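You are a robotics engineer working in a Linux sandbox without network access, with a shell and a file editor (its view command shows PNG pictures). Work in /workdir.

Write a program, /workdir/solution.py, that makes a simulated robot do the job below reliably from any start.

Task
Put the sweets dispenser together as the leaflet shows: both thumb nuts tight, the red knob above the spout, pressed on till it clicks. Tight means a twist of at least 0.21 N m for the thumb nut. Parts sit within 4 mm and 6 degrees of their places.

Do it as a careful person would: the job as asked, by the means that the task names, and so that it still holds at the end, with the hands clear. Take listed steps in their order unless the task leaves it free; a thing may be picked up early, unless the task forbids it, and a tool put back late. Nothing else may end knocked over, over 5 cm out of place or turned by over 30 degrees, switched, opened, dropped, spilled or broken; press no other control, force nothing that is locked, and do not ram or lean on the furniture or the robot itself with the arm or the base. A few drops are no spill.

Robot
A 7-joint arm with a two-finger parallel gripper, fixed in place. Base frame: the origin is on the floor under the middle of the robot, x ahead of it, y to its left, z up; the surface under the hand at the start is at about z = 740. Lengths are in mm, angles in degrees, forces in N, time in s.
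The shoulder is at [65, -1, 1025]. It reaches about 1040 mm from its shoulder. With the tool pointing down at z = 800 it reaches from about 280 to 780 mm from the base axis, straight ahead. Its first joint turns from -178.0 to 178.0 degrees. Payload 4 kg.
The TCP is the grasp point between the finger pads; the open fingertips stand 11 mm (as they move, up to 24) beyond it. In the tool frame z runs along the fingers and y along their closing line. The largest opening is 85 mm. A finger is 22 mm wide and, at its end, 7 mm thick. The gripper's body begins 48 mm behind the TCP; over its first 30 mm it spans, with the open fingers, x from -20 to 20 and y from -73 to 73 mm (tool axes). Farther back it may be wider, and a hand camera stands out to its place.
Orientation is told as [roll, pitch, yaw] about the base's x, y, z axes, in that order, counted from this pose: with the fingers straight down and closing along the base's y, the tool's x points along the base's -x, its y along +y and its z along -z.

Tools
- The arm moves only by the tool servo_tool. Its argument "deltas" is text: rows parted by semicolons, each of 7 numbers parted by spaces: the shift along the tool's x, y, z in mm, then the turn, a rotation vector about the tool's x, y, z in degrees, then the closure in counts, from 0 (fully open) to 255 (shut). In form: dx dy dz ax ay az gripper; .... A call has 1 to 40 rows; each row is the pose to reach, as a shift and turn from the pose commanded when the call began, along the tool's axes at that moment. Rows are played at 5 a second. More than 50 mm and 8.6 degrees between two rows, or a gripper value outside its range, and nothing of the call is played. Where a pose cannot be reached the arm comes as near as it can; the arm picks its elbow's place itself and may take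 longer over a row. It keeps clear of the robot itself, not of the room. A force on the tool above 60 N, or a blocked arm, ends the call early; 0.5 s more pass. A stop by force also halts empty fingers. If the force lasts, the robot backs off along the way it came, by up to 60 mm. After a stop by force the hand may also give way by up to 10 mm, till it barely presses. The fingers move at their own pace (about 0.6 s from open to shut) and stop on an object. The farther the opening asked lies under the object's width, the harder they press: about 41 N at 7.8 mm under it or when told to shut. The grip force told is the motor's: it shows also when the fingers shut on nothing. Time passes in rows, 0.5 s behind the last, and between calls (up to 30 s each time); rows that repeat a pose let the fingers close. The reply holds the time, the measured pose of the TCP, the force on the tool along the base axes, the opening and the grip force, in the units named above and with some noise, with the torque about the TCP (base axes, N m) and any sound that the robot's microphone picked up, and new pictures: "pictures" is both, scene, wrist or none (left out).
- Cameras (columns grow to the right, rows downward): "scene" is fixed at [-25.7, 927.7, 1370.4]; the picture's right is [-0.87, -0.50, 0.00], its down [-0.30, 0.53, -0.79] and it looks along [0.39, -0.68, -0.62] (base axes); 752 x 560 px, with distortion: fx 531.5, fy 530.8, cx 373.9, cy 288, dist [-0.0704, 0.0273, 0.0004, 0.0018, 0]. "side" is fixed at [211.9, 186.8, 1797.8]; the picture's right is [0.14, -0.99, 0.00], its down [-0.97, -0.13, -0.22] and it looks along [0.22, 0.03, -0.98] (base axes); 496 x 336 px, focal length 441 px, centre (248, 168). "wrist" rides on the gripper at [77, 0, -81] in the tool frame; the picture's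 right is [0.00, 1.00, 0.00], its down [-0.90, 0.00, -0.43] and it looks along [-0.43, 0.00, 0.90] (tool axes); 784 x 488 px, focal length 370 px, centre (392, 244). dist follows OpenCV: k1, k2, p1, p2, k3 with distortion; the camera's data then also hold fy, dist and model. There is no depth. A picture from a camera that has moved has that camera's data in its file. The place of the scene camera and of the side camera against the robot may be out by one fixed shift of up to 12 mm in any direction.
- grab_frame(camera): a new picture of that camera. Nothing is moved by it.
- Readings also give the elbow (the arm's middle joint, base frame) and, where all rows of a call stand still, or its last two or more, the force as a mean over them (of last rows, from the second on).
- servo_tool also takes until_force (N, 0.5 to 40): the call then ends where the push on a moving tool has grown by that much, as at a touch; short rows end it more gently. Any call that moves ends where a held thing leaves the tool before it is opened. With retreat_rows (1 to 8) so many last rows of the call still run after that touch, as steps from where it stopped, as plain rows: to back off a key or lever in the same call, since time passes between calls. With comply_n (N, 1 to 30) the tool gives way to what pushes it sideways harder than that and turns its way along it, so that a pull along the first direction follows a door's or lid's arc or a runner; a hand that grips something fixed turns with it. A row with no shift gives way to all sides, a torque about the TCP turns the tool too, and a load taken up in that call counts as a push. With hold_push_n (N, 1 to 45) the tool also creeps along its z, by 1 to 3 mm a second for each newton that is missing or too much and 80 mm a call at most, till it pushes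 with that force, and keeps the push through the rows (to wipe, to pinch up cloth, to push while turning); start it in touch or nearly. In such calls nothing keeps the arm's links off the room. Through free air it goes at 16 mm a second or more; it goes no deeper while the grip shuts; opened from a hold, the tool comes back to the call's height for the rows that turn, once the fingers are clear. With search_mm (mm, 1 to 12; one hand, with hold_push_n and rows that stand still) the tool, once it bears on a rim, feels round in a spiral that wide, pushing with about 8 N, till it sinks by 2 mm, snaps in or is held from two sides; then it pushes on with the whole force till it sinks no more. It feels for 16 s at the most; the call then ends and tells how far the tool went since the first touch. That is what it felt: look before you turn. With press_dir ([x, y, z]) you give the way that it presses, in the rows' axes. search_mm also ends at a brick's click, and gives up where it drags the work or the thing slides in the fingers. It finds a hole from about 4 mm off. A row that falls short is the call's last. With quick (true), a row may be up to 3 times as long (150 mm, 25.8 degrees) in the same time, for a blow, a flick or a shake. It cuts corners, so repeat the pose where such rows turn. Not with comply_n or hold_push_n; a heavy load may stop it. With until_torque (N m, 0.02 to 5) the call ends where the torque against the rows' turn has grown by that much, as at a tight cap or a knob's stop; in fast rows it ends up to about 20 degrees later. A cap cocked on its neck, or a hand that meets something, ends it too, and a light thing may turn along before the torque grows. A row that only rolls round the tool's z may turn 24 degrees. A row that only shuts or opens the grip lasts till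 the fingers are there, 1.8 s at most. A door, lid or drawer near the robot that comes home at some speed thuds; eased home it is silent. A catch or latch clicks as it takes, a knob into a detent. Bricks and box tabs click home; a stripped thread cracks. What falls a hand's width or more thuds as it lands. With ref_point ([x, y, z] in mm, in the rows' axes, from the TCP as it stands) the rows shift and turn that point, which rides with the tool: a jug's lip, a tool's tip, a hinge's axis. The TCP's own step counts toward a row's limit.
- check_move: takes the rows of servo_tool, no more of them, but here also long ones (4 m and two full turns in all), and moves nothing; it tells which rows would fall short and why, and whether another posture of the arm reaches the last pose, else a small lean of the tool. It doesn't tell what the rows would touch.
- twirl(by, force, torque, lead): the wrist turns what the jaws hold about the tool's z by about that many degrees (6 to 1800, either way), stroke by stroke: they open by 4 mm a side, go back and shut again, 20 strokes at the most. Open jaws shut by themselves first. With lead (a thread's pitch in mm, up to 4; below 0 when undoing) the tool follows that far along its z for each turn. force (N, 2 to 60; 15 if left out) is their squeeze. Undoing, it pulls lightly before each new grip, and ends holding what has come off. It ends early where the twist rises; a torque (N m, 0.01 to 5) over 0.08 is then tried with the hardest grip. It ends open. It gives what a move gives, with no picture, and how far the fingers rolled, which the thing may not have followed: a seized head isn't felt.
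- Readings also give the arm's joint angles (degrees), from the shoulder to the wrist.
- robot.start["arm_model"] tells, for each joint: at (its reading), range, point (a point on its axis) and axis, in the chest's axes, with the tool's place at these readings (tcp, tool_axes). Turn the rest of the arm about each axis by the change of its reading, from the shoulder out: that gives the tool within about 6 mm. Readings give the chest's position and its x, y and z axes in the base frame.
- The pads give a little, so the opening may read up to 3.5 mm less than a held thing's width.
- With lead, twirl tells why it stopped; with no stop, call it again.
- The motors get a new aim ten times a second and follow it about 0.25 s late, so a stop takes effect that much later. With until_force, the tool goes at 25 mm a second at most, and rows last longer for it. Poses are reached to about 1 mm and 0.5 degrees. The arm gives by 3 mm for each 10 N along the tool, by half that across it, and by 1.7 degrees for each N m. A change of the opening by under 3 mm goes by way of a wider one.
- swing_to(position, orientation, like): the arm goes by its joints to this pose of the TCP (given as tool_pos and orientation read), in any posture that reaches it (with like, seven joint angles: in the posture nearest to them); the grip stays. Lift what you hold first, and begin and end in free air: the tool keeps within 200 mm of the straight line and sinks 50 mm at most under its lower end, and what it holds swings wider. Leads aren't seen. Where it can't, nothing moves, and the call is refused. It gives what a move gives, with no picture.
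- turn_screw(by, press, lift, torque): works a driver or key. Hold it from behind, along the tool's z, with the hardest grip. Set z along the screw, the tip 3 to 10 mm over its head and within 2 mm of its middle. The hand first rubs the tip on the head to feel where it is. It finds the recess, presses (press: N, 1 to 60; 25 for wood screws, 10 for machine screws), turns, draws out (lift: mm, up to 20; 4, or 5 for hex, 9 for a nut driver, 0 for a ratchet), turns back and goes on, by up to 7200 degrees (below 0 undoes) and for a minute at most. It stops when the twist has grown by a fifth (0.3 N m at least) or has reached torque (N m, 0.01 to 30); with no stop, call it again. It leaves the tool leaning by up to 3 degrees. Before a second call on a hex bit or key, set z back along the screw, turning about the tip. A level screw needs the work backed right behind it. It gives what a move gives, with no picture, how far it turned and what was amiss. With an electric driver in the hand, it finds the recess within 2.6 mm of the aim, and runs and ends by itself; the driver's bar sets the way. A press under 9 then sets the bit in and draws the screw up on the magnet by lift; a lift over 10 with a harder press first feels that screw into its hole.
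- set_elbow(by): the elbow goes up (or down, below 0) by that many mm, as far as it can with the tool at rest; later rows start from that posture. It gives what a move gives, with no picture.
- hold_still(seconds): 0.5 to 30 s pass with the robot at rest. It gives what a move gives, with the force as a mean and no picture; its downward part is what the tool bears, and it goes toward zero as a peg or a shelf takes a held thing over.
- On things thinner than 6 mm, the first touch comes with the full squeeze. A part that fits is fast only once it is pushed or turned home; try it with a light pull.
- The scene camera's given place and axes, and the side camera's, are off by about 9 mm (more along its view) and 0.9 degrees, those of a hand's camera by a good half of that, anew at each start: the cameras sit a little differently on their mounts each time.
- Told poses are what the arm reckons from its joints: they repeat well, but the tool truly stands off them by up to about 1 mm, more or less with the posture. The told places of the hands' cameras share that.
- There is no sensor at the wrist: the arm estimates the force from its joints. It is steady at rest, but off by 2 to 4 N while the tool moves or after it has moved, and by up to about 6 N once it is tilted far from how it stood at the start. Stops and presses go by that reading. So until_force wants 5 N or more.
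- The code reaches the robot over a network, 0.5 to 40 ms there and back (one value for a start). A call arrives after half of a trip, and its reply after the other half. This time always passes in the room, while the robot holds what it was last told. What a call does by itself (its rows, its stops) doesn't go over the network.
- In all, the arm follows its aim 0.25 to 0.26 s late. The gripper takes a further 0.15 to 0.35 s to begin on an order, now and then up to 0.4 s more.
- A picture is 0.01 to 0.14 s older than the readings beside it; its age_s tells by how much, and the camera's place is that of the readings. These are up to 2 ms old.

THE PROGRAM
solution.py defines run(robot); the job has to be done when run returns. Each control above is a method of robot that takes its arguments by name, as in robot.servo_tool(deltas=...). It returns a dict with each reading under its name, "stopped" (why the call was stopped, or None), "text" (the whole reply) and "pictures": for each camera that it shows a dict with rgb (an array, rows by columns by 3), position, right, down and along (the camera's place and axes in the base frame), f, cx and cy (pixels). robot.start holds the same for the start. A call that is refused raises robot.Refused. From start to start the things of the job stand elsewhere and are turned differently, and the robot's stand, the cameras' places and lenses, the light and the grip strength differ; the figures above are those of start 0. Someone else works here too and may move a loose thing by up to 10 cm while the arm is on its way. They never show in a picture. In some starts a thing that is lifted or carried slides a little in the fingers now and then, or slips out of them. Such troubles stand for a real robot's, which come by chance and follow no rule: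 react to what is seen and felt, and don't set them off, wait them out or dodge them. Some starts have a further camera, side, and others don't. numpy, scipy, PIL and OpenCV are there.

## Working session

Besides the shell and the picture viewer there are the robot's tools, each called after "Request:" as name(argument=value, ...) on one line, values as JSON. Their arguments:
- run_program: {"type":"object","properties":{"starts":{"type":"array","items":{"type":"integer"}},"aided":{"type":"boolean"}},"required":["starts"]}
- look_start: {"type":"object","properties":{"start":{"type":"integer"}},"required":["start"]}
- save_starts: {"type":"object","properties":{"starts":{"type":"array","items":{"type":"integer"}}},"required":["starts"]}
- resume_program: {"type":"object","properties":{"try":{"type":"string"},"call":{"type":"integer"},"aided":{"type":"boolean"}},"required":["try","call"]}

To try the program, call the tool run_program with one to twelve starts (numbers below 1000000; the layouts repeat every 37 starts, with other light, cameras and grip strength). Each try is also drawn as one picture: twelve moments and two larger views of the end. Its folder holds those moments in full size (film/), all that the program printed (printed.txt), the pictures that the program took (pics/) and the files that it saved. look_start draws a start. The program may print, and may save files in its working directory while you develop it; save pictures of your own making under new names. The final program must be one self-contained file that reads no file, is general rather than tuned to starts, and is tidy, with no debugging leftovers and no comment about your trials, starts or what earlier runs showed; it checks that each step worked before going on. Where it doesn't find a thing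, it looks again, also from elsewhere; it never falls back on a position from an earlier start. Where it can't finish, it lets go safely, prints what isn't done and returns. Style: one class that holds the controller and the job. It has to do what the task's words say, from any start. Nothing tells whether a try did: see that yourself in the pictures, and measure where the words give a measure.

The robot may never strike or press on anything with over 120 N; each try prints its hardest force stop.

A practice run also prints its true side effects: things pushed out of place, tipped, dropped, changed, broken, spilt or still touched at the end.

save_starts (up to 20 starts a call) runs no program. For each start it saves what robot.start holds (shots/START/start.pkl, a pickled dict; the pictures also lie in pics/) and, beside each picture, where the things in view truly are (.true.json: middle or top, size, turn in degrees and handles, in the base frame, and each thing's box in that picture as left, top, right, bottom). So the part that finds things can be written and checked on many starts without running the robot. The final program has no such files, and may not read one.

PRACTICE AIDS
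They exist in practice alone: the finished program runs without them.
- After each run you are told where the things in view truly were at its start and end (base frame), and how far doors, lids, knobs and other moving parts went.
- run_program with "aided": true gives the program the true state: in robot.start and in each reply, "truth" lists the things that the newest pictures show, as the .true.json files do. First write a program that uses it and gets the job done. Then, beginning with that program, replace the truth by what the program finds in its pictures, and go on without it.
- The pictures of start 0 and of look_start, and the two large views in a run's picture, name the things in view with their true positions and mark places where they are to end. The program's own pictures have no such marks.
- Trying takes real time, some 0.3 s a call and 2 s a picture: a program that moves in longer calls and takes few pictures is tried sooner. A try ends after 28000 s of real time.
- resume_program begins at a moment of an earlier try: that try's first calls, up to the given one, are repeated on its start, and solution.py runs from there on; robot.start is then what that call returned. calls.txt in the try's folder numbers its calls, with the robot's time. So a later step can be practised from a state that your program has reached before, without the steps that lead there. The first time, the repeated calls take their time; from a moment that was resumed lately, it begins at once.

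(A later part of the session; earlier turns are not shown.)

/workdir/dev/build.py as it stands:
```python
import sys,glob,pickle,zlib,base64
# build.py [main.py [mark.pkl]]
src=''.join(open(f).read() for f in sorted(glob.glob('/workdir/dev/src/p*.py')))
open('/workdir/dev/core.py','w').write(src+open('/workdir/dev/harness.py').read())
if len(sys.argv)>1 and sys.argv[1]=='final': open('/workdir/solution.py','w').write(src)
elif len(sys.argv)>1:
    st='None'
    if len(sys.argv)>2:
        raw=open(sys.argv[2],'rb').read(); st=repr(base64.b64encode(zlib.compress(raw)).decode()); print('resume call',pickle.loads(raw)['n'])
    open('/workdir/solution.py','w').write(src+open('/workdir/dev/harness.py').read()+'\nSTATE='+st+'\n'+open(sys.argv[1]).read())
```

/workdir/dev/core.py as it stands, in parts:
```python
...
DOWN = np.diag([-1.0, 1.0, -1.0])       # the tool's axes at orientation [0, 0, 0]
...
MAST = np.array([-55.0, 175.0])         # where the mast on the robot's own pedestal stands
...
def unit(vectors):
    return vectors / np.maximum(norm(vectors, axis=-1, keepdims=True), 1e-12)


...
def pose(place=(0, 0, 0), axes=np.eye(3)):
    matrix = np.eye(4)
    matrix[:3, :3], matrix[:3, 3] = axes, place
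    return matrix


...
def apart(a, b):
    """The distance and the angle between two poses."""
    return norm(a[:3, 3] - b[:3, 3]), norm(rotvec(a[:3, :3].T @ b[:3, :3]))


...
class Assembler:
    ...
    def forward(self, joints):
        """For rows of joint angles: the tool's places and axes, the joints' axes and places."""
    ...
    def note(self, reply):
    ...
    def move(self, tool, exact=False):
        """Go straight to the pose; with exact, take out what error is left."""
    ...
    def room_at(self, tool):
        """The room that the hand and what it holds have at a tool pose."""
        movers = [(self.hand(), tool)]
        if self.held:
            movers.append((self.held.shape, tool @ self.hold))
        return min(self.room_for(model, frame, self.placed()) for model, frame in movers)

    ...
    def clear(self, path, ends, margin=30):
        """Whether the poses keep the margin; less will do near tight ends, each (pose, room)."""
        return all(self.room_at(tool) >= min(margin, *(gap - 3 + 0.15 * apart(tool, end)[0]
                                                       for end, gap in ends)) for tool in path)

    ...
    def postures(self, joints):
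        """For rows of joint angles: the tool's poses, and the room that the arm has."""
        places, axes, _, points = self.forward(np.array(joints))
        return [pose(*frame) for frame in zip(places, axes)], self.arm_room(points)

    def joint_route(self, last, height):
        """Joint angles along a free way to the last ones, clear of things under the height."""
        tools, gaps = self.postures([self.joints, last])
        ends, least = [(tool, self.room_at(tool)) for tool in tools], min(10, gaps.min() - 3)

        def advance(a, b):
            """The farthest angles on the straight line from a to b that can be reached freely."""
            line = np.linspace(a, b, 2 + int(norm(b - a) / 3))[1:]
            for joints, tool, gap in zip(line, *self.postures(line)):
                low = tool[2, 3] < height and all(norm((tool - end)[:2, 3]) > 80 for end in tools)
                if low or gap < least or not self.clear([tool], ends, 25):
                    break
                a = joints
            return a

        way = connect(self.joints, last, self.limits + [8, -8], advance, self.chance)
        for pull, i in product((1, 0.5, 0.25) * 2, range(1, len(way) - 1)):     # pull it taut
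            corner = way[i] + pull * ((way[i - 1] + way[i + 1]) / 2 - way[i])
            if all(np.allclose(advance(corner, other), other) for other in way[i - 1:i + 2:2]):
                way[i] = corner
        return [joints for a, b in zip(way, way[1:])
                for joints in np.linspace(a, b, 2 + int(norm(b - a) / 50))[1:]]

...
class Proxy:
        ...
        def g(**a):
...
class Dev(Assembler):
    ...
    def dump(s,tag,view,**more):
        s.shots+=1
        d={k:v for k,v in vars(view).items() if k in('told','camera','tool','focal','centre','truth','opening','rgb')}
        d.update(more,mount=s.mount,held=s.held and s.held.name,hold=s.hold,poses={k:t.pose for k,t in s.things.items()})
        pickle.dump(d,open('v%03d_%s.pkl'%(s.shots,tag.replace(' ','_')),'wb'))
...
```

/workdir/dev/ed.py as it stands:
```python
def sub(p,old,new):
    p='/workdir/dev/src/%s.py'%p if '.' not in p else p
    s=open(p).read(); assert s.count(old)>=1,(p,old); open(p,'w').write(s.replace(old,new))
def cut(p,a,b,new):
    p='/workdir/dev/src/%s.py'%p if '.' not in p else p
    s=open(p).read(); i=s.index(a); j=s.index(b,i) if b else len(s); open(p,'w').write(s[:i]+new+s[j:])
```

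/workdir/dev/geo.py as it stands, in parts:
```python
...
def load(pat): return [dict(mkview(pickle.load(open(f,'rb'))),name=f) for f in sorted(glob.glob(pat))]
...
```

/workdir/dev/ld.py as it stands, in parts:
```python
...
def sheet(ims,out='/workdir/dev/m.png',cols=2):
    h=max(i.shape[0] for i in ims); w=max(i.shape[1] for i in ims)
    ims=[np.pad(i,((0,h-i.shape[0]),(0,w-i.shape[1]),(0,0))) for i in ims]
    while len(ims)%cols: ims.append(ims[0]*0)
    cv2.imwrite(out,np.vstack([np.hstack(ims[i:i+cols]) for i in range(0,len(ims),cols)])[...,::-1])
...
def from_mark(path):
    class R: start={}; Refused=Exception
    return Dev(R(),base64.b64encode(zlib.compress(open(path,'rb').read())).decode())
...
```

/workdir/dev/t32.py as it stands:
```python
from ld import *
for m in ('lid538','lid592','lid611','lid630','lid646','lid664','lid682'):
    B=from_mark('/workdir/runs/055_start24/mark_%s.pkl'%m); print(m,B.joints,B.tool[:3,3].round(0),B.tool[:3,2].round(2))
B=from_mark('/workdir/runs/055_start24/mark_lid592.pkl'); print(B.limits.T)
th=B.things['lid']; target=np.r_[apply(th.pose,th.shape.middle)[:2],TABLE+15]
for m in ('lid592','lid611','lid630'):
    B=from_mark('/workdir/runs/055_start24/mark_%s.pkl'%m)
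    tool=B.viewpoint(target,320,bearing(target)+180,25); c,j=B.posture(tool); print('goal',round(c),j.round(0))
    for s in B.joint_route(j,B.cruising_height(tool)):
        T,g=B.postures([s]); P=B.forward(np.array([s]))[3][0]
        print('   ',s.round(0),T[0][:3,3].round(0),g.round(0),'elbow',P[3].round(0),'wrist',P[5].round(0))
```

```bash
cd /workdir/dev; cat > t34.py <<'EOF'
from ld import *
import json
def ray(n,u):
    c=json.load(open('/workdir/shots/%d/pics/000_scene.json'%n))
    K=np.array([[c['f'],0,c['cx']],[0,c.get('fy',c['f']),c['cy']],[0,0,1]])
    x=cv2.undistortPoints(np.array([[u]],float),K,np.array(c.get('dist',[0]*5),float))[0,0]
    return np.array(c['position']),np.c_[c['right'],c['down'],c['along']]@[*x,1]
for n,u in ((24,(560,406)),(0,(630,348)),(16,(685,418))):
    p,d=ray(n,u); print(n,p,[ (p+d*(z-p[2])/d[2]).round(0) for z in (740,760)])
A_=[];b=[]
for n,u in ((24,(665,100)),(24,(594,300)),(0,(690,200)),(16,(728,340)),(7,(623,440))):
    p,d=ray(n,u); nn=unit(np.array([-d[1],d[0]])); A_.append(nn); b.append(nn@p[:2]); print(n,p,nn.round(2),round(nn@(p[:2]-MAST)))
x=np.linalg.lstsq(np.array(A_),np.array(b),rcond=None)[0]; print(x,np.array(A_)@x-b)
B=from_mark('/workdir/runs/055_start24/mark_lid592.pkl'); print(B.home.axes.round(2),B.home.joints)
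EOF
python3 t34.py; grep -h "robot's body\|robot itself" ../runs/0[345]*/log.txt ../runs/0[345]*/printed.txt | cut -c1-220 | sort | uniq -c | head
```

```text
24 [-447.4  650.7 1470.4] [array([-40., 174., 740.]), array([-51., 187., 760.])]
0 [ -25.7  927.7 1370.4] [array([-87., 155., 740.]), array([-85., 180., 760.])]
16 [  87.6  898.9 1598.1] [array([-47., 158., 740.]), array([-44., 175., 760.])]
24 [-447.4  650.7 1470.4] [0.76 0.66] 15
24 [-447.4  650.7 1470.4] [0.75 0.66] 17
0 [ -25.7  927.7 1370.4] [ 1.   -0.08] -30
16 [  87.6  898.9 1598.1] [ 0.99 -0.17] 21
7 [-246.   350.7 1579.6] [0.59 0.81] 30
[-56.15160317 204.53306332] [  3.16416824   1.67784171  26.67822893 -26.63529522  -6.78135399]
[[ 0.    0.    1.  ]
 [-0.43  0.9   0.  ]
 [-0.39 -0.18 -0.9 ]
 [-0.61  0.79  0.1 ]
 [-0.78 -0.62  0.1 ]
 [-0.62  0.78  0.  ]
 [-0.   -0.    1.  ]] [ 25.17  25.49 -13.92  71.22   5.9   83.87 141.62]
      1    [359 check: row 17, 18, 19, 20, 21, 22, 23, 24 (row 17: the arm would meet the robot's body; short by 8.0 mm and 101.0 degrees; another posture of the arm reaches the last ]
      1    [488 check: row 1, 2, 3, 4, 5, 6, 7, 8, 9, 10, 11, 12, 13, 14, 15, 16, 17, 18, 19 (row 1: the arm would meet the robot's body; short by 14.0 mm and 5.0 degrees; another pos]
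      1    [496 check: row 14, 15, 16 (row 14: the arm would meet the robot's body; short by 1.0 mm and 33.0 degrees; another posture of the arm reaches the last pose)]
      1    [503 check: row 10, 11, 12, 13, 14, 15 (row 10: the arm would meet the robot's body; short by 20.0 mm and 10.0 degrees; another posture of the arm reaches the last pose)]
      1    [506 check: row 10, 11, 12, 13, 14, 15 (row 10: the arm would meet the robot's body; short by 20.0 mm and 10.0 degrees; another posture of the arm reaches the last pose)]
      1    [509 check: row 10, 11, 12, 13, 14, 15 (row 10: the arm would meet the robot's body; short by 20.0 mm and 10.0 degrees; another posture of the arm reaches the last pose)]
      1    [512 check: row 10, 11, 12, 13, 14, 15 (row 10: the arm would meet the robot's body; short by 20.0 mm and 10.0 degrees; another posture of the arm reaches the last pose)]
      1    [516 check: row 10, 11, 12, 13, 14, 15 (row 10: the arm would meet the robot's body; short by 20.0 mm and 10.0 degrees; another posture of the arm reaches the last pose)]
      1    [519 check: row 10, 11, 12, 13, 14, 15 (row 10: the arm would meet the robot's body; short by 20.0 mm and 10.0 degrees; another posture of the arm reaches the last pose)]
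      1    [522 check: row 10, 11, 12, 13, 14, 15 (row 10: the arm would meet the robot's body; short by 20.0 mm and 10.0 degrees; another posture of the arm reaches the last pose)]
```

```bash
cd /workdir/dev; cat > e.py <<'EOF'
from ed import *
sub('p3',"""        tools, gaps = self.postures([self.joints, last])
        ends, least = [(tool, self.room_at(tool)) for tool in tools], min(10, gaps.min() - 3)
""","""        tools, gaps = self.postures([self.joints, last])
        ends = [(tool, self.room_at(tool)) for tool in tools]
""")
sub('p3',"""                if low or gap < least or not self.clear([tool], ends, 25):
""","""                least = min(60, *gaps - 3 + 0.4 * norm((joints - [self.joints, last])[:, :4], axis=1))
                if low or gap < least or not self.clear([tool], ends, 25):
""")
sub('p3',"""                least = min(60, *gaps - 3 + 0.4 * norm((joints - [self.joints, last])[:, :4], axis=1))
                if low or gap < least or not self.clear([tool], ends, 25):
""","""                away = norm((joints - [self.joints, last])[:, :4], axis=1)
                if low or gap < min(60, *gaps - 3 + 0.6 * away) or not self.clear([tool], ends, 25):
""")
EOF
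python3 e.py; python3 build.py; sed -i 's/for m in (.lid592.,.lid611.,.lid630.):/for m in ("lid592","lid611","lid630","lid664"):/' t32.py; time OMP_NUM_THREADS=1 python3 t32.py | tail -n +10 | cut -c1-75; ls t1*.py t2*.py; grep -l joint_route t*.py
```

```text
goal 2 [ 33.  11.  -0. 115.   4.  29.  -8.]
    [-51. -75. -88. 139.  41. -19.  40.] [389. 308. 968.] [-50.] elbow [-20
    [-46. -69. -80. 137.  36. -16.  35.] [ 381.  327. 1051.] [-32.] elbow [
    [-42. -65. -75. 135.  35. -15.  32.] [ 369.  352. 1095.] [-18.] elbow [
    [-37. -63. -75. 131.  34. -15.  29.] [ 335.  410. 1122.] [-2.] elbow [-
    [-31. -65. -77. 126.  31. -15.  28.] [ 259.  492. 1138.] [15.] elbow [-
    [-22. -68. -79. 121.  27. -14.  25.] [ 139.  562. 1141.] [41.] elbow [-
    [ -4. -79. -83. 118.  20. -10.  14.] [ -61.  567. 1100.] [86.] elbow [-
    [ 21. -80. -68. 122.  14. -16.  -1.] [-250.  442. 1228.] [114.] elbow [
    [ 39. -81. -51. 122.   8. -23. -11.] [-338.  256. 1389.] [135.] elbow [
    [ 48. -81. -30. 119.   6. -30. -12.] [-301.   55. 1551.] [135.] elbow [
    [ 52. -79.  -9. 114.   4. -34.  -7.] [-164. -107. 1662.] [134.] elbow [
    [ 52. -71.   9. 110.   4. -34.   2.] [  13. -197. 1711.] [134.] elbow [
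    [ 46. -53.  21. 109.   6. -29.  15.] [ 242. -107. 1704.] [135.] elbow [
    [ 40. -33.  32. 109.   8. -22.  29.] [ 461.  -72. 1593.] [135.] elbow [
    [ 36. -23.  18. 110.  10. -13.  18.] [ 512.  106. 1503.] [135.] elbow [
    [ 31. -14.   6. 112.  11.  -4.   9.] [ 533.  219. 1364.] [135.] elbow [
    [ 27.  -7.  -3. 115.  11.   4.   3.] [ 527.  262. 1225.] [131.] elbow [
    [ 24.  -1.  -7. 117.  11.  12.  -2.] [ 508.  262. 1122.] [133.] elbow [
    [ 25.   3.  -7. 117.   9.  18.  -5.] [ 490.  253. 1054.] [135.] elbow [
    [ 28.   7.  -4. 116.   7.  24.  -7.] [ 474.  247. 1008.] [135.] elbow [
    [ 33.  11.  -0. 115.   4.  29.  -8.] [457. 243. 969.] [135.] elbow [ 13
goal 2 [ 33.  11.  -0. 115.   4.  29.  -8.]
    [-90. -16. -91.  76.  75. -41. -73.] [ 565.  376. 1542.] [35.] elbow [ 
    [-67.  -9. -77.  85.  66. -27. -64.] [ 567.  310. 1549.] [59.] elbow [ 
    [-36.  -2. -55.  94.  49.  -9. -48.] [ 616.  242. 1440.] [115.] elbow [
    [-19.   2. -41. 100.  38.  -0. -39.] [ 630.  228. 1329.] [133.] elbow [
    [ -2.   5. -28. 105.  27.   9. -29.] [ 611.  233. 1200.] [134.] elbow [
    [ 15.   8. -14. 110.  16.  19. -18.] [ 551.  241. 1072.] [134.] elbow [
    [ 33.  11.  -0. 115.   4.  29.  -8.] [457. 243. 969.] [135.] elbow [ 13
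goal 2 [ 33.  11.  -0. 115.   4.  29.  -8.]
    [ -88.  -11.  -83.   93.  108.  -61. -108.] [ 528.  285. 1290.] [53.] e
    [-73.  -9. -73.  91.  94. -49. -96.] [ 547.  303. 1401.] [55.] elbow [ 
    [-55.  -7. -60.  92.  78. -35. -80.] [ 569.  277. 1473.] [77.] elbow [ 
    [-29.  -2. -43.  98.  56. -16. -59.] [ 620.  222. 1423.] [118.] elbow [
    [-14.   1. -32. 102.  43.  -5. -46.] [ 637.  210. 1325.] [133.] elbow [
    [  1.   5. -22. 106.  31.   6. -34.] [ 622.  216. 1203.] [134.] elbow [
    [ 17.   8. -11. 111.  17.  17. -21.] [ 560.  231. 1073.] [134.] elbow [
    [ 33.  11.  -0. 115.   4.  29.  -8.] [457. 243. 969.] [135.] elbow [ 13
goal 2 [ 33.  11.  -0. 115.   4.  29.  -8.]
    [-100.  -18. -103.   82.  127.  -95.  -89.] [ 355.  348. 1184.] [51.] e
    [ -92.   -9. -106.   81.  118.  -91.  -81.] [ 301.  397. 1288.] [68.] e
    [-67.  -5. -85.  89.  96. -66. -68.] [ 364.  443. 1401.] [83.] elbow [ 
    [-52.  -3. -72.  93.  83. -52. -59.] [ 426.  423. 1449.] [103.] elbow [
    [-37.  -1. -59.  97.  69. -37. -51.] [ 500.  383. 1448.] [123.] elbow [
    [-20.   2. -45. 101.  53. -21. -40.] [ 575.  332. 1379.] [133.] elbow [
    [ -3.   5. -30. 106.  37.  -5. -30.] [ 605.  292. 1248.] [134.] elbow [
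    [ 15.   8. -15. 111.  21.  12. -19.] [ 565.  264. 1094.] [134.] elbow [
    [ 33.  11.  -0. 115.   4.  29.  -8.] [457. 243. 969.] [135.] elbow [ 13
t10.py
t11.py
t12.py
t13.py
t14.py
t15.py
t16.py
t17.py
t18.py
t18b.py
t18c.py
t19.py
t2.py
t20.py
t21.py
t22.py
t23.py
t24.py
t25.py
t26.py
t27.py
t28.py
t29.py
t18.py
t32.py
real	0m44.555s
user	0m44.135s
sys	0m0.397s
```

```bash
cd /workdir/dev; cat > m15.py <<'EOF'
def run(robot):
    a=Dev(robot,None); a.robot=robot
    def go(j,tag=''):
        j=np.array(j,float); t=a.postures([j])[0][0]
        ang=Rotation.from_matrix(t[:3,:3]@DOWN).as_euler('xyz',degrees=True)
        try: a.note(robot.swing_to(position=t[:3,3].tolist(),orientation=ang.tolist(),like=j.tolist())); r='ok %s'%a.joints
        except robot.Refused as e: r='REFUSED'
        print(tag,j.round(0),t[:3,3].round(0),t[:3,2].round(1),r,a.reply['elbow'],a.forward(a.joints[None])[3][0,3].round(0))
    out=sys.stdout; sys.stdout=open('log.txt','w',buffering=1)
    for j in [[33,11,0,100,4,50,60],[-8,1,-30,105,32,4,-36],[-92,-24,-93,82,92,-48,-91],[-100,-50,-100,100,60,-30,0],[-100,-65,-100,120,48,-23,47]]: go(j)
    for j1 in (-95,-90,-85,-80,-75,-70,-60): go([j1,-70,-95,130,48,-23,47],'in')
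    robot.grab_frame(camera='scene')
    for k in range(5):
        a.move(a.tool@pose(-25*Z)); print('back',a.joints,a.tool[:3,3].round(0),a.reply['elbow'],a.forward(a.joints[None])[3][0,3].round(0),a.reply['stopped'],a.reply['force'])
    robot.grab_frame(camera='scene')
    sys.stdout.close(); sys.stdout=out
EOF
python3 build.py m15.py
```

```text
(no output)
```

Request:
run_program(starts=[24], aided=true)

```text
start 24: the program ran to its end; ended at 40 s after 19 calls; force stops 0; side effects: none; picture: runs/057_start24/film.png
truly, at the start (base frame, mm): catch dish middle [162.0, 356.0, 751.0], turned -116.0 degrees; wheel housing middle [50.0, 505.0, 766.0], turned -46.0 degrees; paddle wheel middle [-10.0, 613.0, 759.0], turned -38.0 degrees; sweets hopper middle [164.0, 727.0, 797.0], turned 56.0 degrees; hopper baffle middle [720.0, 267.0, 770.0], turned 126.0 degrees; hopper lid middle [389.0, 265.0, 754.0], turned -116.0 degrees; sweets ticket middle [467.0, 108.0, 770.0], turned -9.0 degrees; thumb nut middle [-61.0, 547.0, 747.0], turned -13.0 degrees; thumb nut middle [502.0, 398.0, 747.0], turned -11.0 degrees; dispenser knob middle [590.0, 148.0, 752.0], turned -100.0 degrees; ticket rest middle [467.0, 110.0, 748.0], turned -9.0 degrees; dispenser stand middle [287.0, 457.0, 808.0], turned -45.0 degrees; leaflet middle [587.0, 612.0, 873.0], turned -49.0 degrees
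truly, at the end (base frame, mm): catch dish middle [162.0, 356.0, 751.0], turned -116.0 degrees; wheel housing middle [50.0, 505.0, 766.0], turned -46.0 degrees; paddle wheel middle [-10.0, 613.0, 759.0], turned -38.0 degrees; sweets hopper middle [164.0, 727.0, 797.0], turned 56.0 degrees; hopper baffle middle [720.0, 267.0, 770.0], turned 126.0 degrees; hopper lid middle [389.0, 265.0, 754.0], turned -116.0 degrees; sweets ticket middle [467.0, 108.0, 770.0], turned -9.0 degrees; thumb nut middle [-61.0, 547.0, 747.0], turned -13.0 degrees; thumb nut middle [502.0, 398.0, 747.0], turned -11.0 degrees; dispenser knob middle [590.0, 148.0, 752.0], turned -100.0 degrees; dispenser stand middle [287.0, 457.0, 808.0], turned -45.0 degrees; ticket rest middle [467.0, 110.0, 748.0], turned -9.0 degrees; leaflet middle [587.0, 612.0, 873.0], turned -49.0 degrees
```

```bash
cat /workdir/runs/057_start24/log.txt; ls /workdir/runs/057_start24/pics
```

```text
 [ 33.  11.   0. 100.   4.  50.  60.] [ 466.  246. 1033.] [ 0.3  0.1 -0.9] ok [33.7 11.   0.5 99.9  4.2 50.1 59.6] [129.9, 39.9, 1437.9] [ 130.   40. 1438.]
 [ -8.   1. -30. 105.  32.   4. -36.] [ 616.  213. 1258.] [ 0.9  0.3 -0.3] ok [  6.    0.6 -15.7 105.4  26.1   3.6 -30.4] [63.0, -4.9, 1446.0] [  63.   -5. 1446.]
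 [-92. -24. -93.  82.  92. -48. -91.] [ 568.  426. 1358.] [ 0.7  0.7 -0.3] ok [-92.1 -24.7 -92.   81.8  91.2 -49.  -91.1] [55.2, 182.0, 1403.9] [  55.  182. 1405.]
 [-100.  -50. -100.  100.   60.  -30.    0.] [ 673.  361. 1090.] [ 0.9  0.3 -0.4] ok [-100.2  -49.3 -100.9   99.8   60.2  -29.2    0.6] [104.9, 319.9, 1294.1] [ 104.  320. 1295.]
 [-100.  -65. -100.  120.   48.  -23.   47.] [618. 163. 926.] [ 0.8 -0.2 -0.5] ok [-100.   -65.6  -99.4  120.    48.8  -23.7   45.9] [114.0, 382.0, 1192.8] [ 114.  382. 1193.]
in [-95. -70. -95. 130.  48. -23.  47.] [559.  99. 920.] [ 0.8 -0.3 -0.5] ok [-95.1 -69.7 -95.2 130.2  47.1 -23.   48.3] [82.9, 395.8, 1164.9] [  83.  397. 1165.]
in [-90. -70. -95. 130.  48. -23.  47.] [548. 142. 920.] [ 0.8 -0.2 -0.5] ok [-90.  -69.2 -95.8 129.7  47.3 -21.8  48.1] [47.9, 395.7, 1168.9] [  48.  396. 1169.]
in [-85. -70. -95. 130.  48. -23.  47.] [534. 184. 920.] [ 0.9 -0.2 -0.5] ok [-85.1 -69.  -95.8 129.7  47.1 -21.9  48.4] [14.0, 393.0, 1168.8] [  14.  393. 1170.]
in [-80. -70. -95. 130.  48. -23.  47.] [516. 224. 920.] [ 0.9 -0.1 -0.5] ok [-80.1 -68.9 -95.8 129.8  46.9 -21.9  48.7] [-20.1, 387.0, 1170.0] [ -20.  387. 1171.]
in [-75. -70. -95. 130.  48. -23.  47.] [495. 263. 920.] [ 0.9 -0.  -0.5] ok [-75.  -69.7 -95.3 129.8  48.3 -22.5  46.9] [-53.9, 380.1, 1165.0] [ -55.  380. 1165.]
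in [-70. -70. -95. 130.  48. -23.  47.] [470. 300. 920.] [ 0.9  0.1 -0.5] ok [-70.  -69.4 -95.5 129.7  48.2 -22.1  47. ] [-87.0, 368.0, 1167.0] [ -87.  368. 1167.]
in [-60. -70. -95. 130.  48. -23.  47.] [412. 367. 920.] [ 0.9  0.2 -0.5] ok [-60.1 -69.3 -95.5 129.8  47.8 -22.3  47.7] [-148.2, 336.8, 1167.9] [-148.  337. 1168.]
back [-55.9 -66.2 -94.9 131.5  49.6 -18.8  47.4] [391. 362. 932.] [-167.2, 314.0, 1188.8] [-167.  314. 1189.] None [0.5, -0.5, -2.5]
back [-51.4 -62.4 -94.8 132.6  51.5 -14.   46.8] [370. 356. 944.] [-184.1, 285.9, 1214.1] [-184.  286. 1214.] None [1.3, -1.1, -1.0]
back [-46.7 -58.2 -94.9 133.5  53.1  -8.3  46.2] [348. 351. 956.] [-197.0, 254.1, 1240.9] [-197.  254. 1241.] None [0.2, 0.1, -2.6]
back [-41.6 -53.6 -95.7 133.9  54.1  -1.3  45.8] [327. 346. 968.] [-204.1, 218.0, 1270.2] [-204.  218. 1270.] None [0.9, 0.5, -0.7]
back [-36.4 -48.8 -96.6 134.2  54.    6.   46.1] [306. 340. 980.] [-204.9, 180.1, 1297.1] [-206.  180. 1297.] None [-1.4, 0.3, -1.8]
000_scene.json
000_scene.png
000_side.json
000_side.png
000_wrist.json
000_wrist.png
018_scene.json
018_scene.png
024_scene.json
024_scene.png
```

```bash
cd /workdir/dev; python3 - <<'EOF'
from ld import *
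sheet([cv2.imread('/workdir/runs/057_start24/pics/%s_scene.png'%n)[...,::-1] for n in ('018','024')])
EOF
```

```text
(no output)
```

View /workdir/dev/m.png

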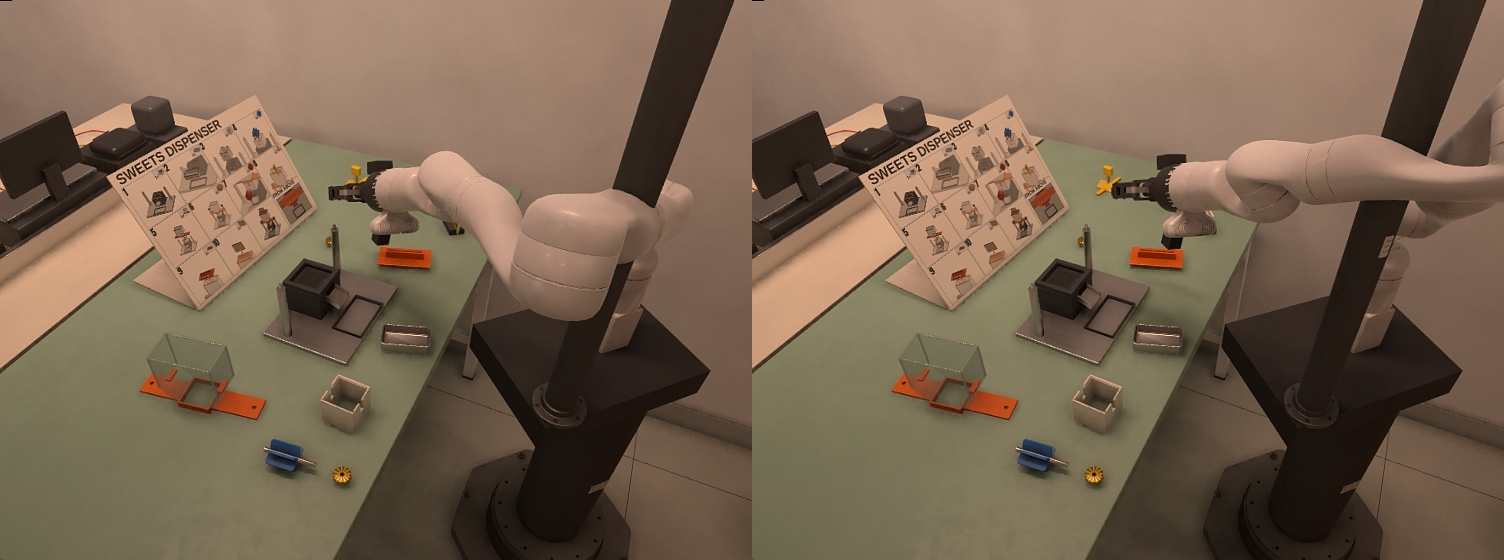

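```bash
cd /workdir/dev; cat > m15.py <<'EOF'
def run(robot):
    a=Dev(robot,None); a.robot=robot; rnd=np.random.default_rng(0); R=[]
    def go(j):
        j=np.array(j,float); t=a.postures([j])[0][0]; old=a.joints.copy()
        ang=Rotation.from_matrix(t[:3,:3]@DOWN).as_euler('xyz',degrees=True)
        try: a.note(robot.swing_to(position=t[:3,3].tolist(),orientation=ang.tolist(),like=j.tolist())); r=1
        except robot.Refused as e: r=0
        R.append(dict(old=old,j=j,tool=t,ang=ang,ok=r,got=a.joints.copy()))
    go([33,11,0,80,4,50,60])
    lo=np.array([-110,-30,-120,50,-150,-100,-160]); hi=np.array([110,35,120,125,150,100,160])
    while len(R)<260:
        j=a.joints+unit(rnd.normal(size=7)*[1,.4,1,.5,1.2,1,1.2])*48
        if (j<lo).any() or (j>hi).any(): continue
        line=np.linspace(a.joints,j,4)[1:]; T,g=a.postures(line)
        if g.min()<15 or any(t[2,3]<1130 or t[0,3]<150 or t[1,3]<20 for t in T): continue
        go(j)
    pickle.dump(R,open('swings.pkl','wb')); print(sum(1-r['ok'] for r in R),'refused')
EOF
python3 build.py m15.py
```

```text
(no output)
```

Request:
run_program(starts=[24], aided=true)

```text
start 24: the program ran to its end; ended at 605 s after 260 calls; force stops 0; side effects: none; picture: runs/058_start24/film.png
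truly, at the start (base frame, mm): catch dish middle [162.0, 356.0, 751.0], turned -116.0 degrees; wheel housing middle [50.0, 505.0, 766.0], turned -46.0 degrees; paddle wheel middle [-10.0, 613.0, 759.0], turned -38.0 degrees; sweets hopper middle [164.0, 727.0, 797.0], turned 56.0 degrees; hopper baffle middle [720.0, 267.0, 770.0], turned 126.0 degrees; hopper lid middle [389.0, 265.0, 754.0], turned -116.0 degrees; sweets ticket middle [467.0, 108.0, 770.0], turned -9.0 degrees; thumb nut middle [-61.0, 547.0, 747.0], turned -13.0 degrees; thumb nut middle [502.0, 398.0, 747.0], turned -11.0 degrees; dispenser knob middle [590.0, 148.0, 752.0], turned -100.0 degrees; ticket rest middle [467.0, 110.0, 748.0], turned -9.0 degrees; dispenser stand middle [287.0, 457.0, 808.0], turned -45.0 degrees; leaflet middle [587.0, 612.0, 873.0], turned -49.0 degrees
truly, at the end (base frame, mm): catch dish middle [162.0, 356.0, 751.0], turned -116.0 degrees; wheel housing middle [50.0, 505.0, 766.0], turned -46.0 degrees; paddle wheel middle [-10.0, 613.0, 759.0], turned -38.0 degrees; sweets hopper middle [164.0, 727.0, 797.0], turned 56.0 degrees; hopper baffle middle [720.0, 267.0, 770.0], turned 126.0 degrees; hopper lid middle [389.0, 265.0, 754.0], turned -116.0 degrees; sweets ticket middle [467.0, 108.0, 770.0], turned -9.0 degrees; thumb nut middle [-61.0, 547.0, 747.0], turned -13.0 degrees; thumb nut middle [502.0, 398.0, 747.0], turned -11.0 degrees; dispenser knob middle [590.0, 148.0, 752.0], turned -100.0 degrees; dispenser stand middle [287.0, 457.0, 808.0], turned -45.0 degrees; leaflet middle [587.0, 612.0, 873.0], turned -49.0 degrees
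17 refused
```

```bash
cd /workdir/dev; python3 - <<'EOF'
from ld import *
R=pickle.load(open('/workdir/runs/058_start24/swings.pkl','rb'))
for r in R:
    if not r['ok']: print(r['old'].round(0),r['j'].round(0),r['tool'][:3,3].round(0),r['ang'].round(0))
print('off');
for r in R:
    if r['ok'] and np.abs(r['got']-r['j']).max()>12: print(r['j'].round(0),(r['got']-r['j']).round(0))
EOF
```

```text
[54. -9. -8. 83.  4. 30. 65.] [ 60. -14. -11.  89.  34.   9.  95.] [ 235.  480. 1548.] [ 99. -40. -30.]
[54. -9. -8. 83.  4. 30. 65.] [72. -5. -5. 81. 27. 56. 93.] [ 282.  452. 1349.] [ 50. -29. -18.]
[-47.  -0. -41.  97.  14. -65.  96.] [-24. -19. -55. 101.  -7. -71. 125.] [ 268.  294. 1709.] [169. -18. -96.]
[-32.  14. -27.  99.  54. -84.  99.] [  -7.   21.  -35.  111.   22. -100.  113.] [ 496.  237. 1508.] [157. -16. -72.]
[-44.  -0. -72.  57. -45.  73.  27.] [ -4.  -3. -60.  51. -38.  54.  15.] [ 175.  507. 1608.] [ -56.   77. -151.]
[-44.  -0. -72.  57. -45.  73.  27.] [-49.  -7. -78.  69. -81.  45.  28.] [ 346.  488. 1591.] [-99.  54. 156.]
[-45.   5. -55.  56. -62.  52.  -9.] [-54.   7. -72.  70. -88.  43.  22.] [ 509.  306. 1624.] [-108.   29.  142.]
[-45.   5. -55.  56. -62.  52.  -9.] [-22.  14. -41.  62. -90.  32.   9.] [ 626.  260. 1635.] [-110.   10.  135.]
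[ 20. -16.   7.  63. -11.  51. -28.] [  6. -27. -20.  62. -43.  51. -44.] [ 190.  354. 1670.] [-95.  29. 145.]
[ 96. -20.  15.  70.  89.   0.  51.] [86. -6.  6. 80. 86.  1.  9.] [ 164.  549. 1616.] [106.  -4. -12.]
[ 16. -18.  -6.  66.  58. -24.  -5.] [-11. -15. -44.  63.  48. -31. -10.] [ 171.  396. 1838.] [136.   8.  -2.]
[ 23.  -8.   2.  79.  44.  17. -21.] [ 35.  -7. -37.  81.  29.  37. -20.] [ 283.  495. 1432.] [ 38.  69. -87.]
[-21.  -1. -50.  82.  -4.  12.  25.] [ -9.  -6. -60.  80. -12.  12.  69.] [ 380.  495. 1510.] [ 90.  28. -36.]
[  0.  -0. -62.  58.  -5.  -1.  26.] [ 17. -11. -40.  64. -26.  25.   9.] [ 202.  485. 1668.] [-156.   79.   94.]
[ -5.  -3. -36.  67.  11.  31. -59.] [ 20.  -5. -38.  69.  11.  52. -94.] [ 355.  431. 1440.] [-64.  10. 141.]
[  1.  -9. -28. 102.  -1.  58. -15.] [-21. -15. -45.  89.  15.  71. -45.] [ 421.  123. 1251.] [ -3.  39. 161.]
[ 11.   1. -36. 121.  -4. -33. -85.] [-24. -21. -52. 109.  -2. -39. -73.] [ 417.  337. 1548.] [-127.   28.  105.]
off
[ 14.  26. -50.  99. 112.  -2. -43.] [  1.  -1.   2.   0. -16.  -1.  16.]
[ -0.   1. -79.  99. 148.  -2. -41.] [ 13.  -1.  14.   0. -11.  -0.  10.]
[-47.  -0. -69.  95. -17. -88.  92.] [16. -0. 16.  0. -0.  0. -0.]
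[-25.   0. -77. 111.  12. -91. 120.] [12. -1. 13.  0. -1.  0. -1.]
[-43.  -1. -85.  93.  85. -50.  83.] [30.  0. 28.  0. -0.  2.  0.]
[ 84. -17.  31.  97.  47.   2. -51.] [ -1.   0.  -0.  -0. -20.  -0.  19.]
[ 61.   0.  25. 103.  38.   1. -77.] [  1.  -0.   2.   0. -18.  -0.  18.]
[-34.  -1. -63.  82.  -7.  12.  27.] [13.  0. 12.  0.  2. -0. -2.]
[-26.   1. -88.  58.  -9.  -1.  32.] [26. -1. 27. -0.  5.  0. -6.]
[ -2. -11. -26.  81.  17.   1. -42.] [ -2.  -0.  -2.  -0. -14.   0.  13.]
[-19.   2. -47. 100.   6.  22. -27.] [12. -1. 13.  0. -2.  0.  2.]
[   7.   -1.  -52.  102.  -73.  -21. -155.] [17. -0. 17.  0. -1. -0.  1.]
```

```bash
cd /workdir/dev; cat /workdir/runs/057_start24/pics/000_side.json | head -c 200; echo; cat > t35.py <<'EOF'
from ld import *
R=pickle.load(open('/workdir/runs/058_start24/swings.pkl','rb')); B=from_mark('/workdir/runs/055_start24/mark_lid592.pkl')
J=np.array([r['j'] for r in R]); ok=np.array([r['ok'] for r in R])>0
t,ax,h,P=B.forward(J); pts=np.concatenate([np.linspace(P[:,a],P[:,b],8) for a,b in((1,3),(3,5))]+[np.linspace(P[:,5],t,8)])
for i in np.flatnonzero(~ok): print('elbow',P[i,3].round(0),'wrist',P[i,5].round(0),'tcp',t[i].round(0),'oldtcp',B.forward(R[i]['old'][None])[0][0].round(0))
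best=[]
for c in product(range(-200,700,25),range(-100,700,25),range(1200,1900,25)):
    d=norm(pts-c,axis=2).min(0); o=np.argsort(d); s=np.cumsum(np.where(ok[o],-1,1)); best.append((s.max(),c,round(d[o][s.argmax()])))
print(sorted(best)[-5:])
# general: which features separate
F=dict(j2=J[:,1],j4=J[:,3],z=t[:,2],y=t[:,1],x=t[:,0],up=ax[:,2,2],dz=t[:,2]-np.array([B.forward(r['old'][None])[0][0,2] for r in R]),dist=np.array([apart(B.postures([r['old']])[0][0],r['tool']) for r in R])[:,0],ang=np.array([apart(B.postures([r['old']])[0][0],r['tool']) for r in R])[:,1])
for k,v in F.items(): print(k,'refused',np.percentile(v[~ok],[0,25,50,75,100]).round(1),'ok',np.percentile(v[ok],[0,25,50,75,100]).round(1))
EOF
python3 t35.py
```

```text
{"position": [168.1, 120.0, 1853.0], "right": [0.9305, -0.3663, 0.0], "down": [-0.3509, -0.8915, -0.2865], "along": [0.105, 0.2666, -0.9581], "f": 388.4, "cx": 248.0, "cy": 168.0, "age_s": 0.105}
elbow [  15.  -90. 1434.] wrist [ 107.  200. 1511.] tcp [ 235.  480. 1548.] oldtcp [ 305.  473. 1458.]
elbow [  53.  -39. 1444.] wrist [ 115.  258. 1524.] tcp [ 282.  452. 1349.] oldtcp [ 305.  473. 1458.]
elbow [ -71.   51. 1422.] wrist [ 201.  208. 1419.] tcp [ 268.  294. 1709.] oldtcp [ 531.   23. 1662.]
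elbow [ 203.  -24. 1420.] wrist [ 406.  126. 1233.] tcp [ 496.  237. 1508.] oldtcp [ 550.  159. 1502.]
elbow [  31.   -6. 1445.] wrist [ 153.  201. 1647.] tcp [ 175.  507. 1608.] oldtcp [ 342.  407. 1489.]
elbow [  16.   35. 1442.] wrist [ 262.  191. 1562.] tcp [ 346.  488. 1591.] oldtcp [ 342.  407. 1489.]
elbow [  79.  -43. 1443.] wrist [ 365.   46. 1539.] tcp [ 509.  306. 1624.] oldtcp [ 525.  265. 1618.]
elbow [ 148.  -43. 1434.] wrist [ 435.   40. 1531.] tcp [ 626.  260. 1635.] oldtcp [ 525.  265. 1618.]
elbow [-129.  -26. 1400.] wrist [  24.   94. 1647.] tcp [ 190.  354. 1670.] oldtcp [ 462.  124. 1602.]
elbow [  62.  -42. 1444.] wrist [ 107.  257. 1531.] tcp [ 164.  549. 1616.] oldtcp [ 177.  329. 1819.]
elbow [ -55.   15. 1429.] wrist [ 133.  182. 1618.] tcp [ 171.  396. 1838.] oldtcp [ 248.  227. 1873.]
elbow [  21.  -35. 1443.] wrist [ 104.  258. 1521.] tcp [ 283.  495. 1432.] oldtcp [ 586.  140. 1581.]
elbow [  13.   -1. 1443.] wrist [ 196.  246. 1509.] tcp [ 380.  495. 1510.] oldtcp [ 580.  312. 1473.]
elbow [ -22.  -33. 1437.] wrist [  94.  201. 1613.] tcp [ 202.  485. 1668.] oldtcp [ 296.  459. 1780.]
elbow [  23.  -20. 1444.] wrist [ 163.  229. 1575.] tcp [ 355.  431. 1440.] oldtcp [ 555.  278. 1554.]
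elbow [ -45.   33. 1431.] wrist [ 231.  170. 1490.] tcp [ 421.  123. 1251.] oldtcp [ 404.  205. 1148.]
elbow [ -82.   56. 1417.] wrist [ 201.  189. 1383.] tcp [ 417.  337. 1548.] oldtcp [ 457.  415. 1287.]
[(np.int64(11), (0, 175, 1500), 122), (np.int64(11), (25, 125, 1475), 75), (np.int64(11), (25, 150, 1500), 96), (np.int64(12), (-25, 150, 1500), 127), (np.int64(12), (-25, 175, 1525), 146)]
j2 refused [-26.7 -14.5  -6.5  -5.1  20.6] ok [-30.   -6.6   0.9  17.8  34.9]
j4 refused [ 51.3  64.2  79.6  89.1 110.6] ok [ 50.3  71.8  92.8 103.5 121.4]
z refused [1250.5 1507.5 1590.9 1635.1 1837.9] ok [1135.8 1310.4 1433.4 1553.1 1932.7]
y refused [123.  306.2 431.2 487.8 549.3] ok [ 20.3 190.3 330.5 469.  712.7]
x refused [163.6 202.2 282.7 416.8 626.3] ok [167.  346.2 460.7 588.3 826.7]
up refused [-0.8 -0.1  0.1  0.3  0.9] ok [-0.9 -0.2  0.   0.3  1. ]
dz refused [-202.5 -109.6   17.3   89.3  260.8] ok [-367.1  -91.9   -7.1   90.5  469.4]
dist refused [ 45.  113.8 189.6 276.5 490.2] ok [ 37.4 155.1 227.9 347.3 653.4]
ang refused [15.2 24.7 37.5 47.5 63.2] ok [10.  30.1 42.5 53.  92.4]
```

```bash
cd /workdir/dev; cat > t35.py <<'EOF'
from ld import *
R=pickle.load(open('/workdir/runs/058_start24/swings.pkl','rb')); B=from_mark('/workdir/runs/055_start24/mark_lid592.pkl')
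X_=[([-63,-13,-72,91,71,-30,-74],0),([-79,-17,-84,87,82,-40,-85],0),([-92,-24,-93,82,92,-48,-91],1),([-46,-8,-60,96,59,-20,-63],1)]
J=np.array([r['j'] for r in R]+[x for x,_ in X_],float); ok=np.array([r['ok'] for r in R]+[x for _,x in X_])>0
t,ax,h,P=B.forward(J); pts=np.concatenate([np.linspace(P[:,a],P[:,b],10) for a,b in((1,3),(3,5))]+[np.linspace(P[:,5],t,10)])
best=[]
for c in product(range(-100,150,15),range(50,300,15),range(1400,1700,15)):
  for L in (0,50,100,200):
    q=pts-c; q[...,2]=np.maximum(0,np.maximum(-q[...,2],q[...,2]-L))
    d=norm(q,axis=2).min(0); o=np.argsort(d); s=np.cumsum(np.where(ok[o],-1,1)); best.append((int(s.max()),c,L,round(d[o][s.argmax()])))
print(sorted(best)[-8:],(~ok).sum())
_,c,L,r=max(best); q=pts-c; q[...,2]=np.maximum(0,np.maximum(-q[...,2],q[...,2]-L)); d=norm(q,axis=2).min(0)
print('refused',np.sort(d[~ok]).round(0)); print('ok',np.sort(d[ok]).round(0)[:14])
for i in np.flatnonzero(~ok&(d>r)): print(J[i].round(0),round(d[i]),R[i]['old'].round(0))
EOF
python3 t35.py; python3 - <<'EOF'
import json
for n in range(0,37,3):
    c=json.load(open('/workdir/shots/%d/pics/000_scene.json'%n)); print(n,c['position'],end='; ')
EOF
```

```text
[(14, (5, 125, 1490), 50, 89), (14, (5, 125, 1490), 100, 89), (14, (5, 140, 1490), 0, 99), (14, (5, 140, 1490), 200, 99), (14, (20, 125, 1475), 100, 76), (14, (20, 125, 1490), 100, 78), (15, (5, 140, 1490), 50, 99), (15, (5, 140, 1490), 100, 99)] 19
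refused [ 53.  55.  64.  66.  69.  79.  80.  80.  84.  84.  84.  93.  94.  94.
  97.  99. 202. 239. 267.]
ok [ 77.  99. 101. 102. 102. 102. 102. 103. 104. 104. 106. 106. 107. 107.]
[  -7.   21.  -35.  111.   22. -100.  113.] 267 [-32.  14. -27.  99.  54. -84.  99.]
[-54.   7. -72.  70. -88.  43.  22.] 202 [-45.   5. -55.  56. -62.  52.  -9.]
[-22.  14. -41.  62. -90.  32.   9.] 239 [-45.   5. -55.  56. -62.  52.  -9.]
0 [-25.7, 927.7, 1370.4]; 3 [-170.2, 395.7, 1682.0]; 6 [-259.0, 636.1, 1486.7]; 9 [-213.7, 564.5, 1561.9]; 12 [-468.8, 611.5, 1674.9]; 15 [86.5, -561.6, 1605.3]; 18 [-399.3, 991.8, 1576.8]; 21 [-406.6, 673.7, 1469.6]; 24 [-447.4, 650.7, 1470.4]; 27 [458.5, -192.4, 1632.8]; 30 [-403.5, 635.5, 1398.8]; 33 [-405.2, 380.7, 1418.1]; 36 [-162.7, 695.7, 1606.8]; 
```

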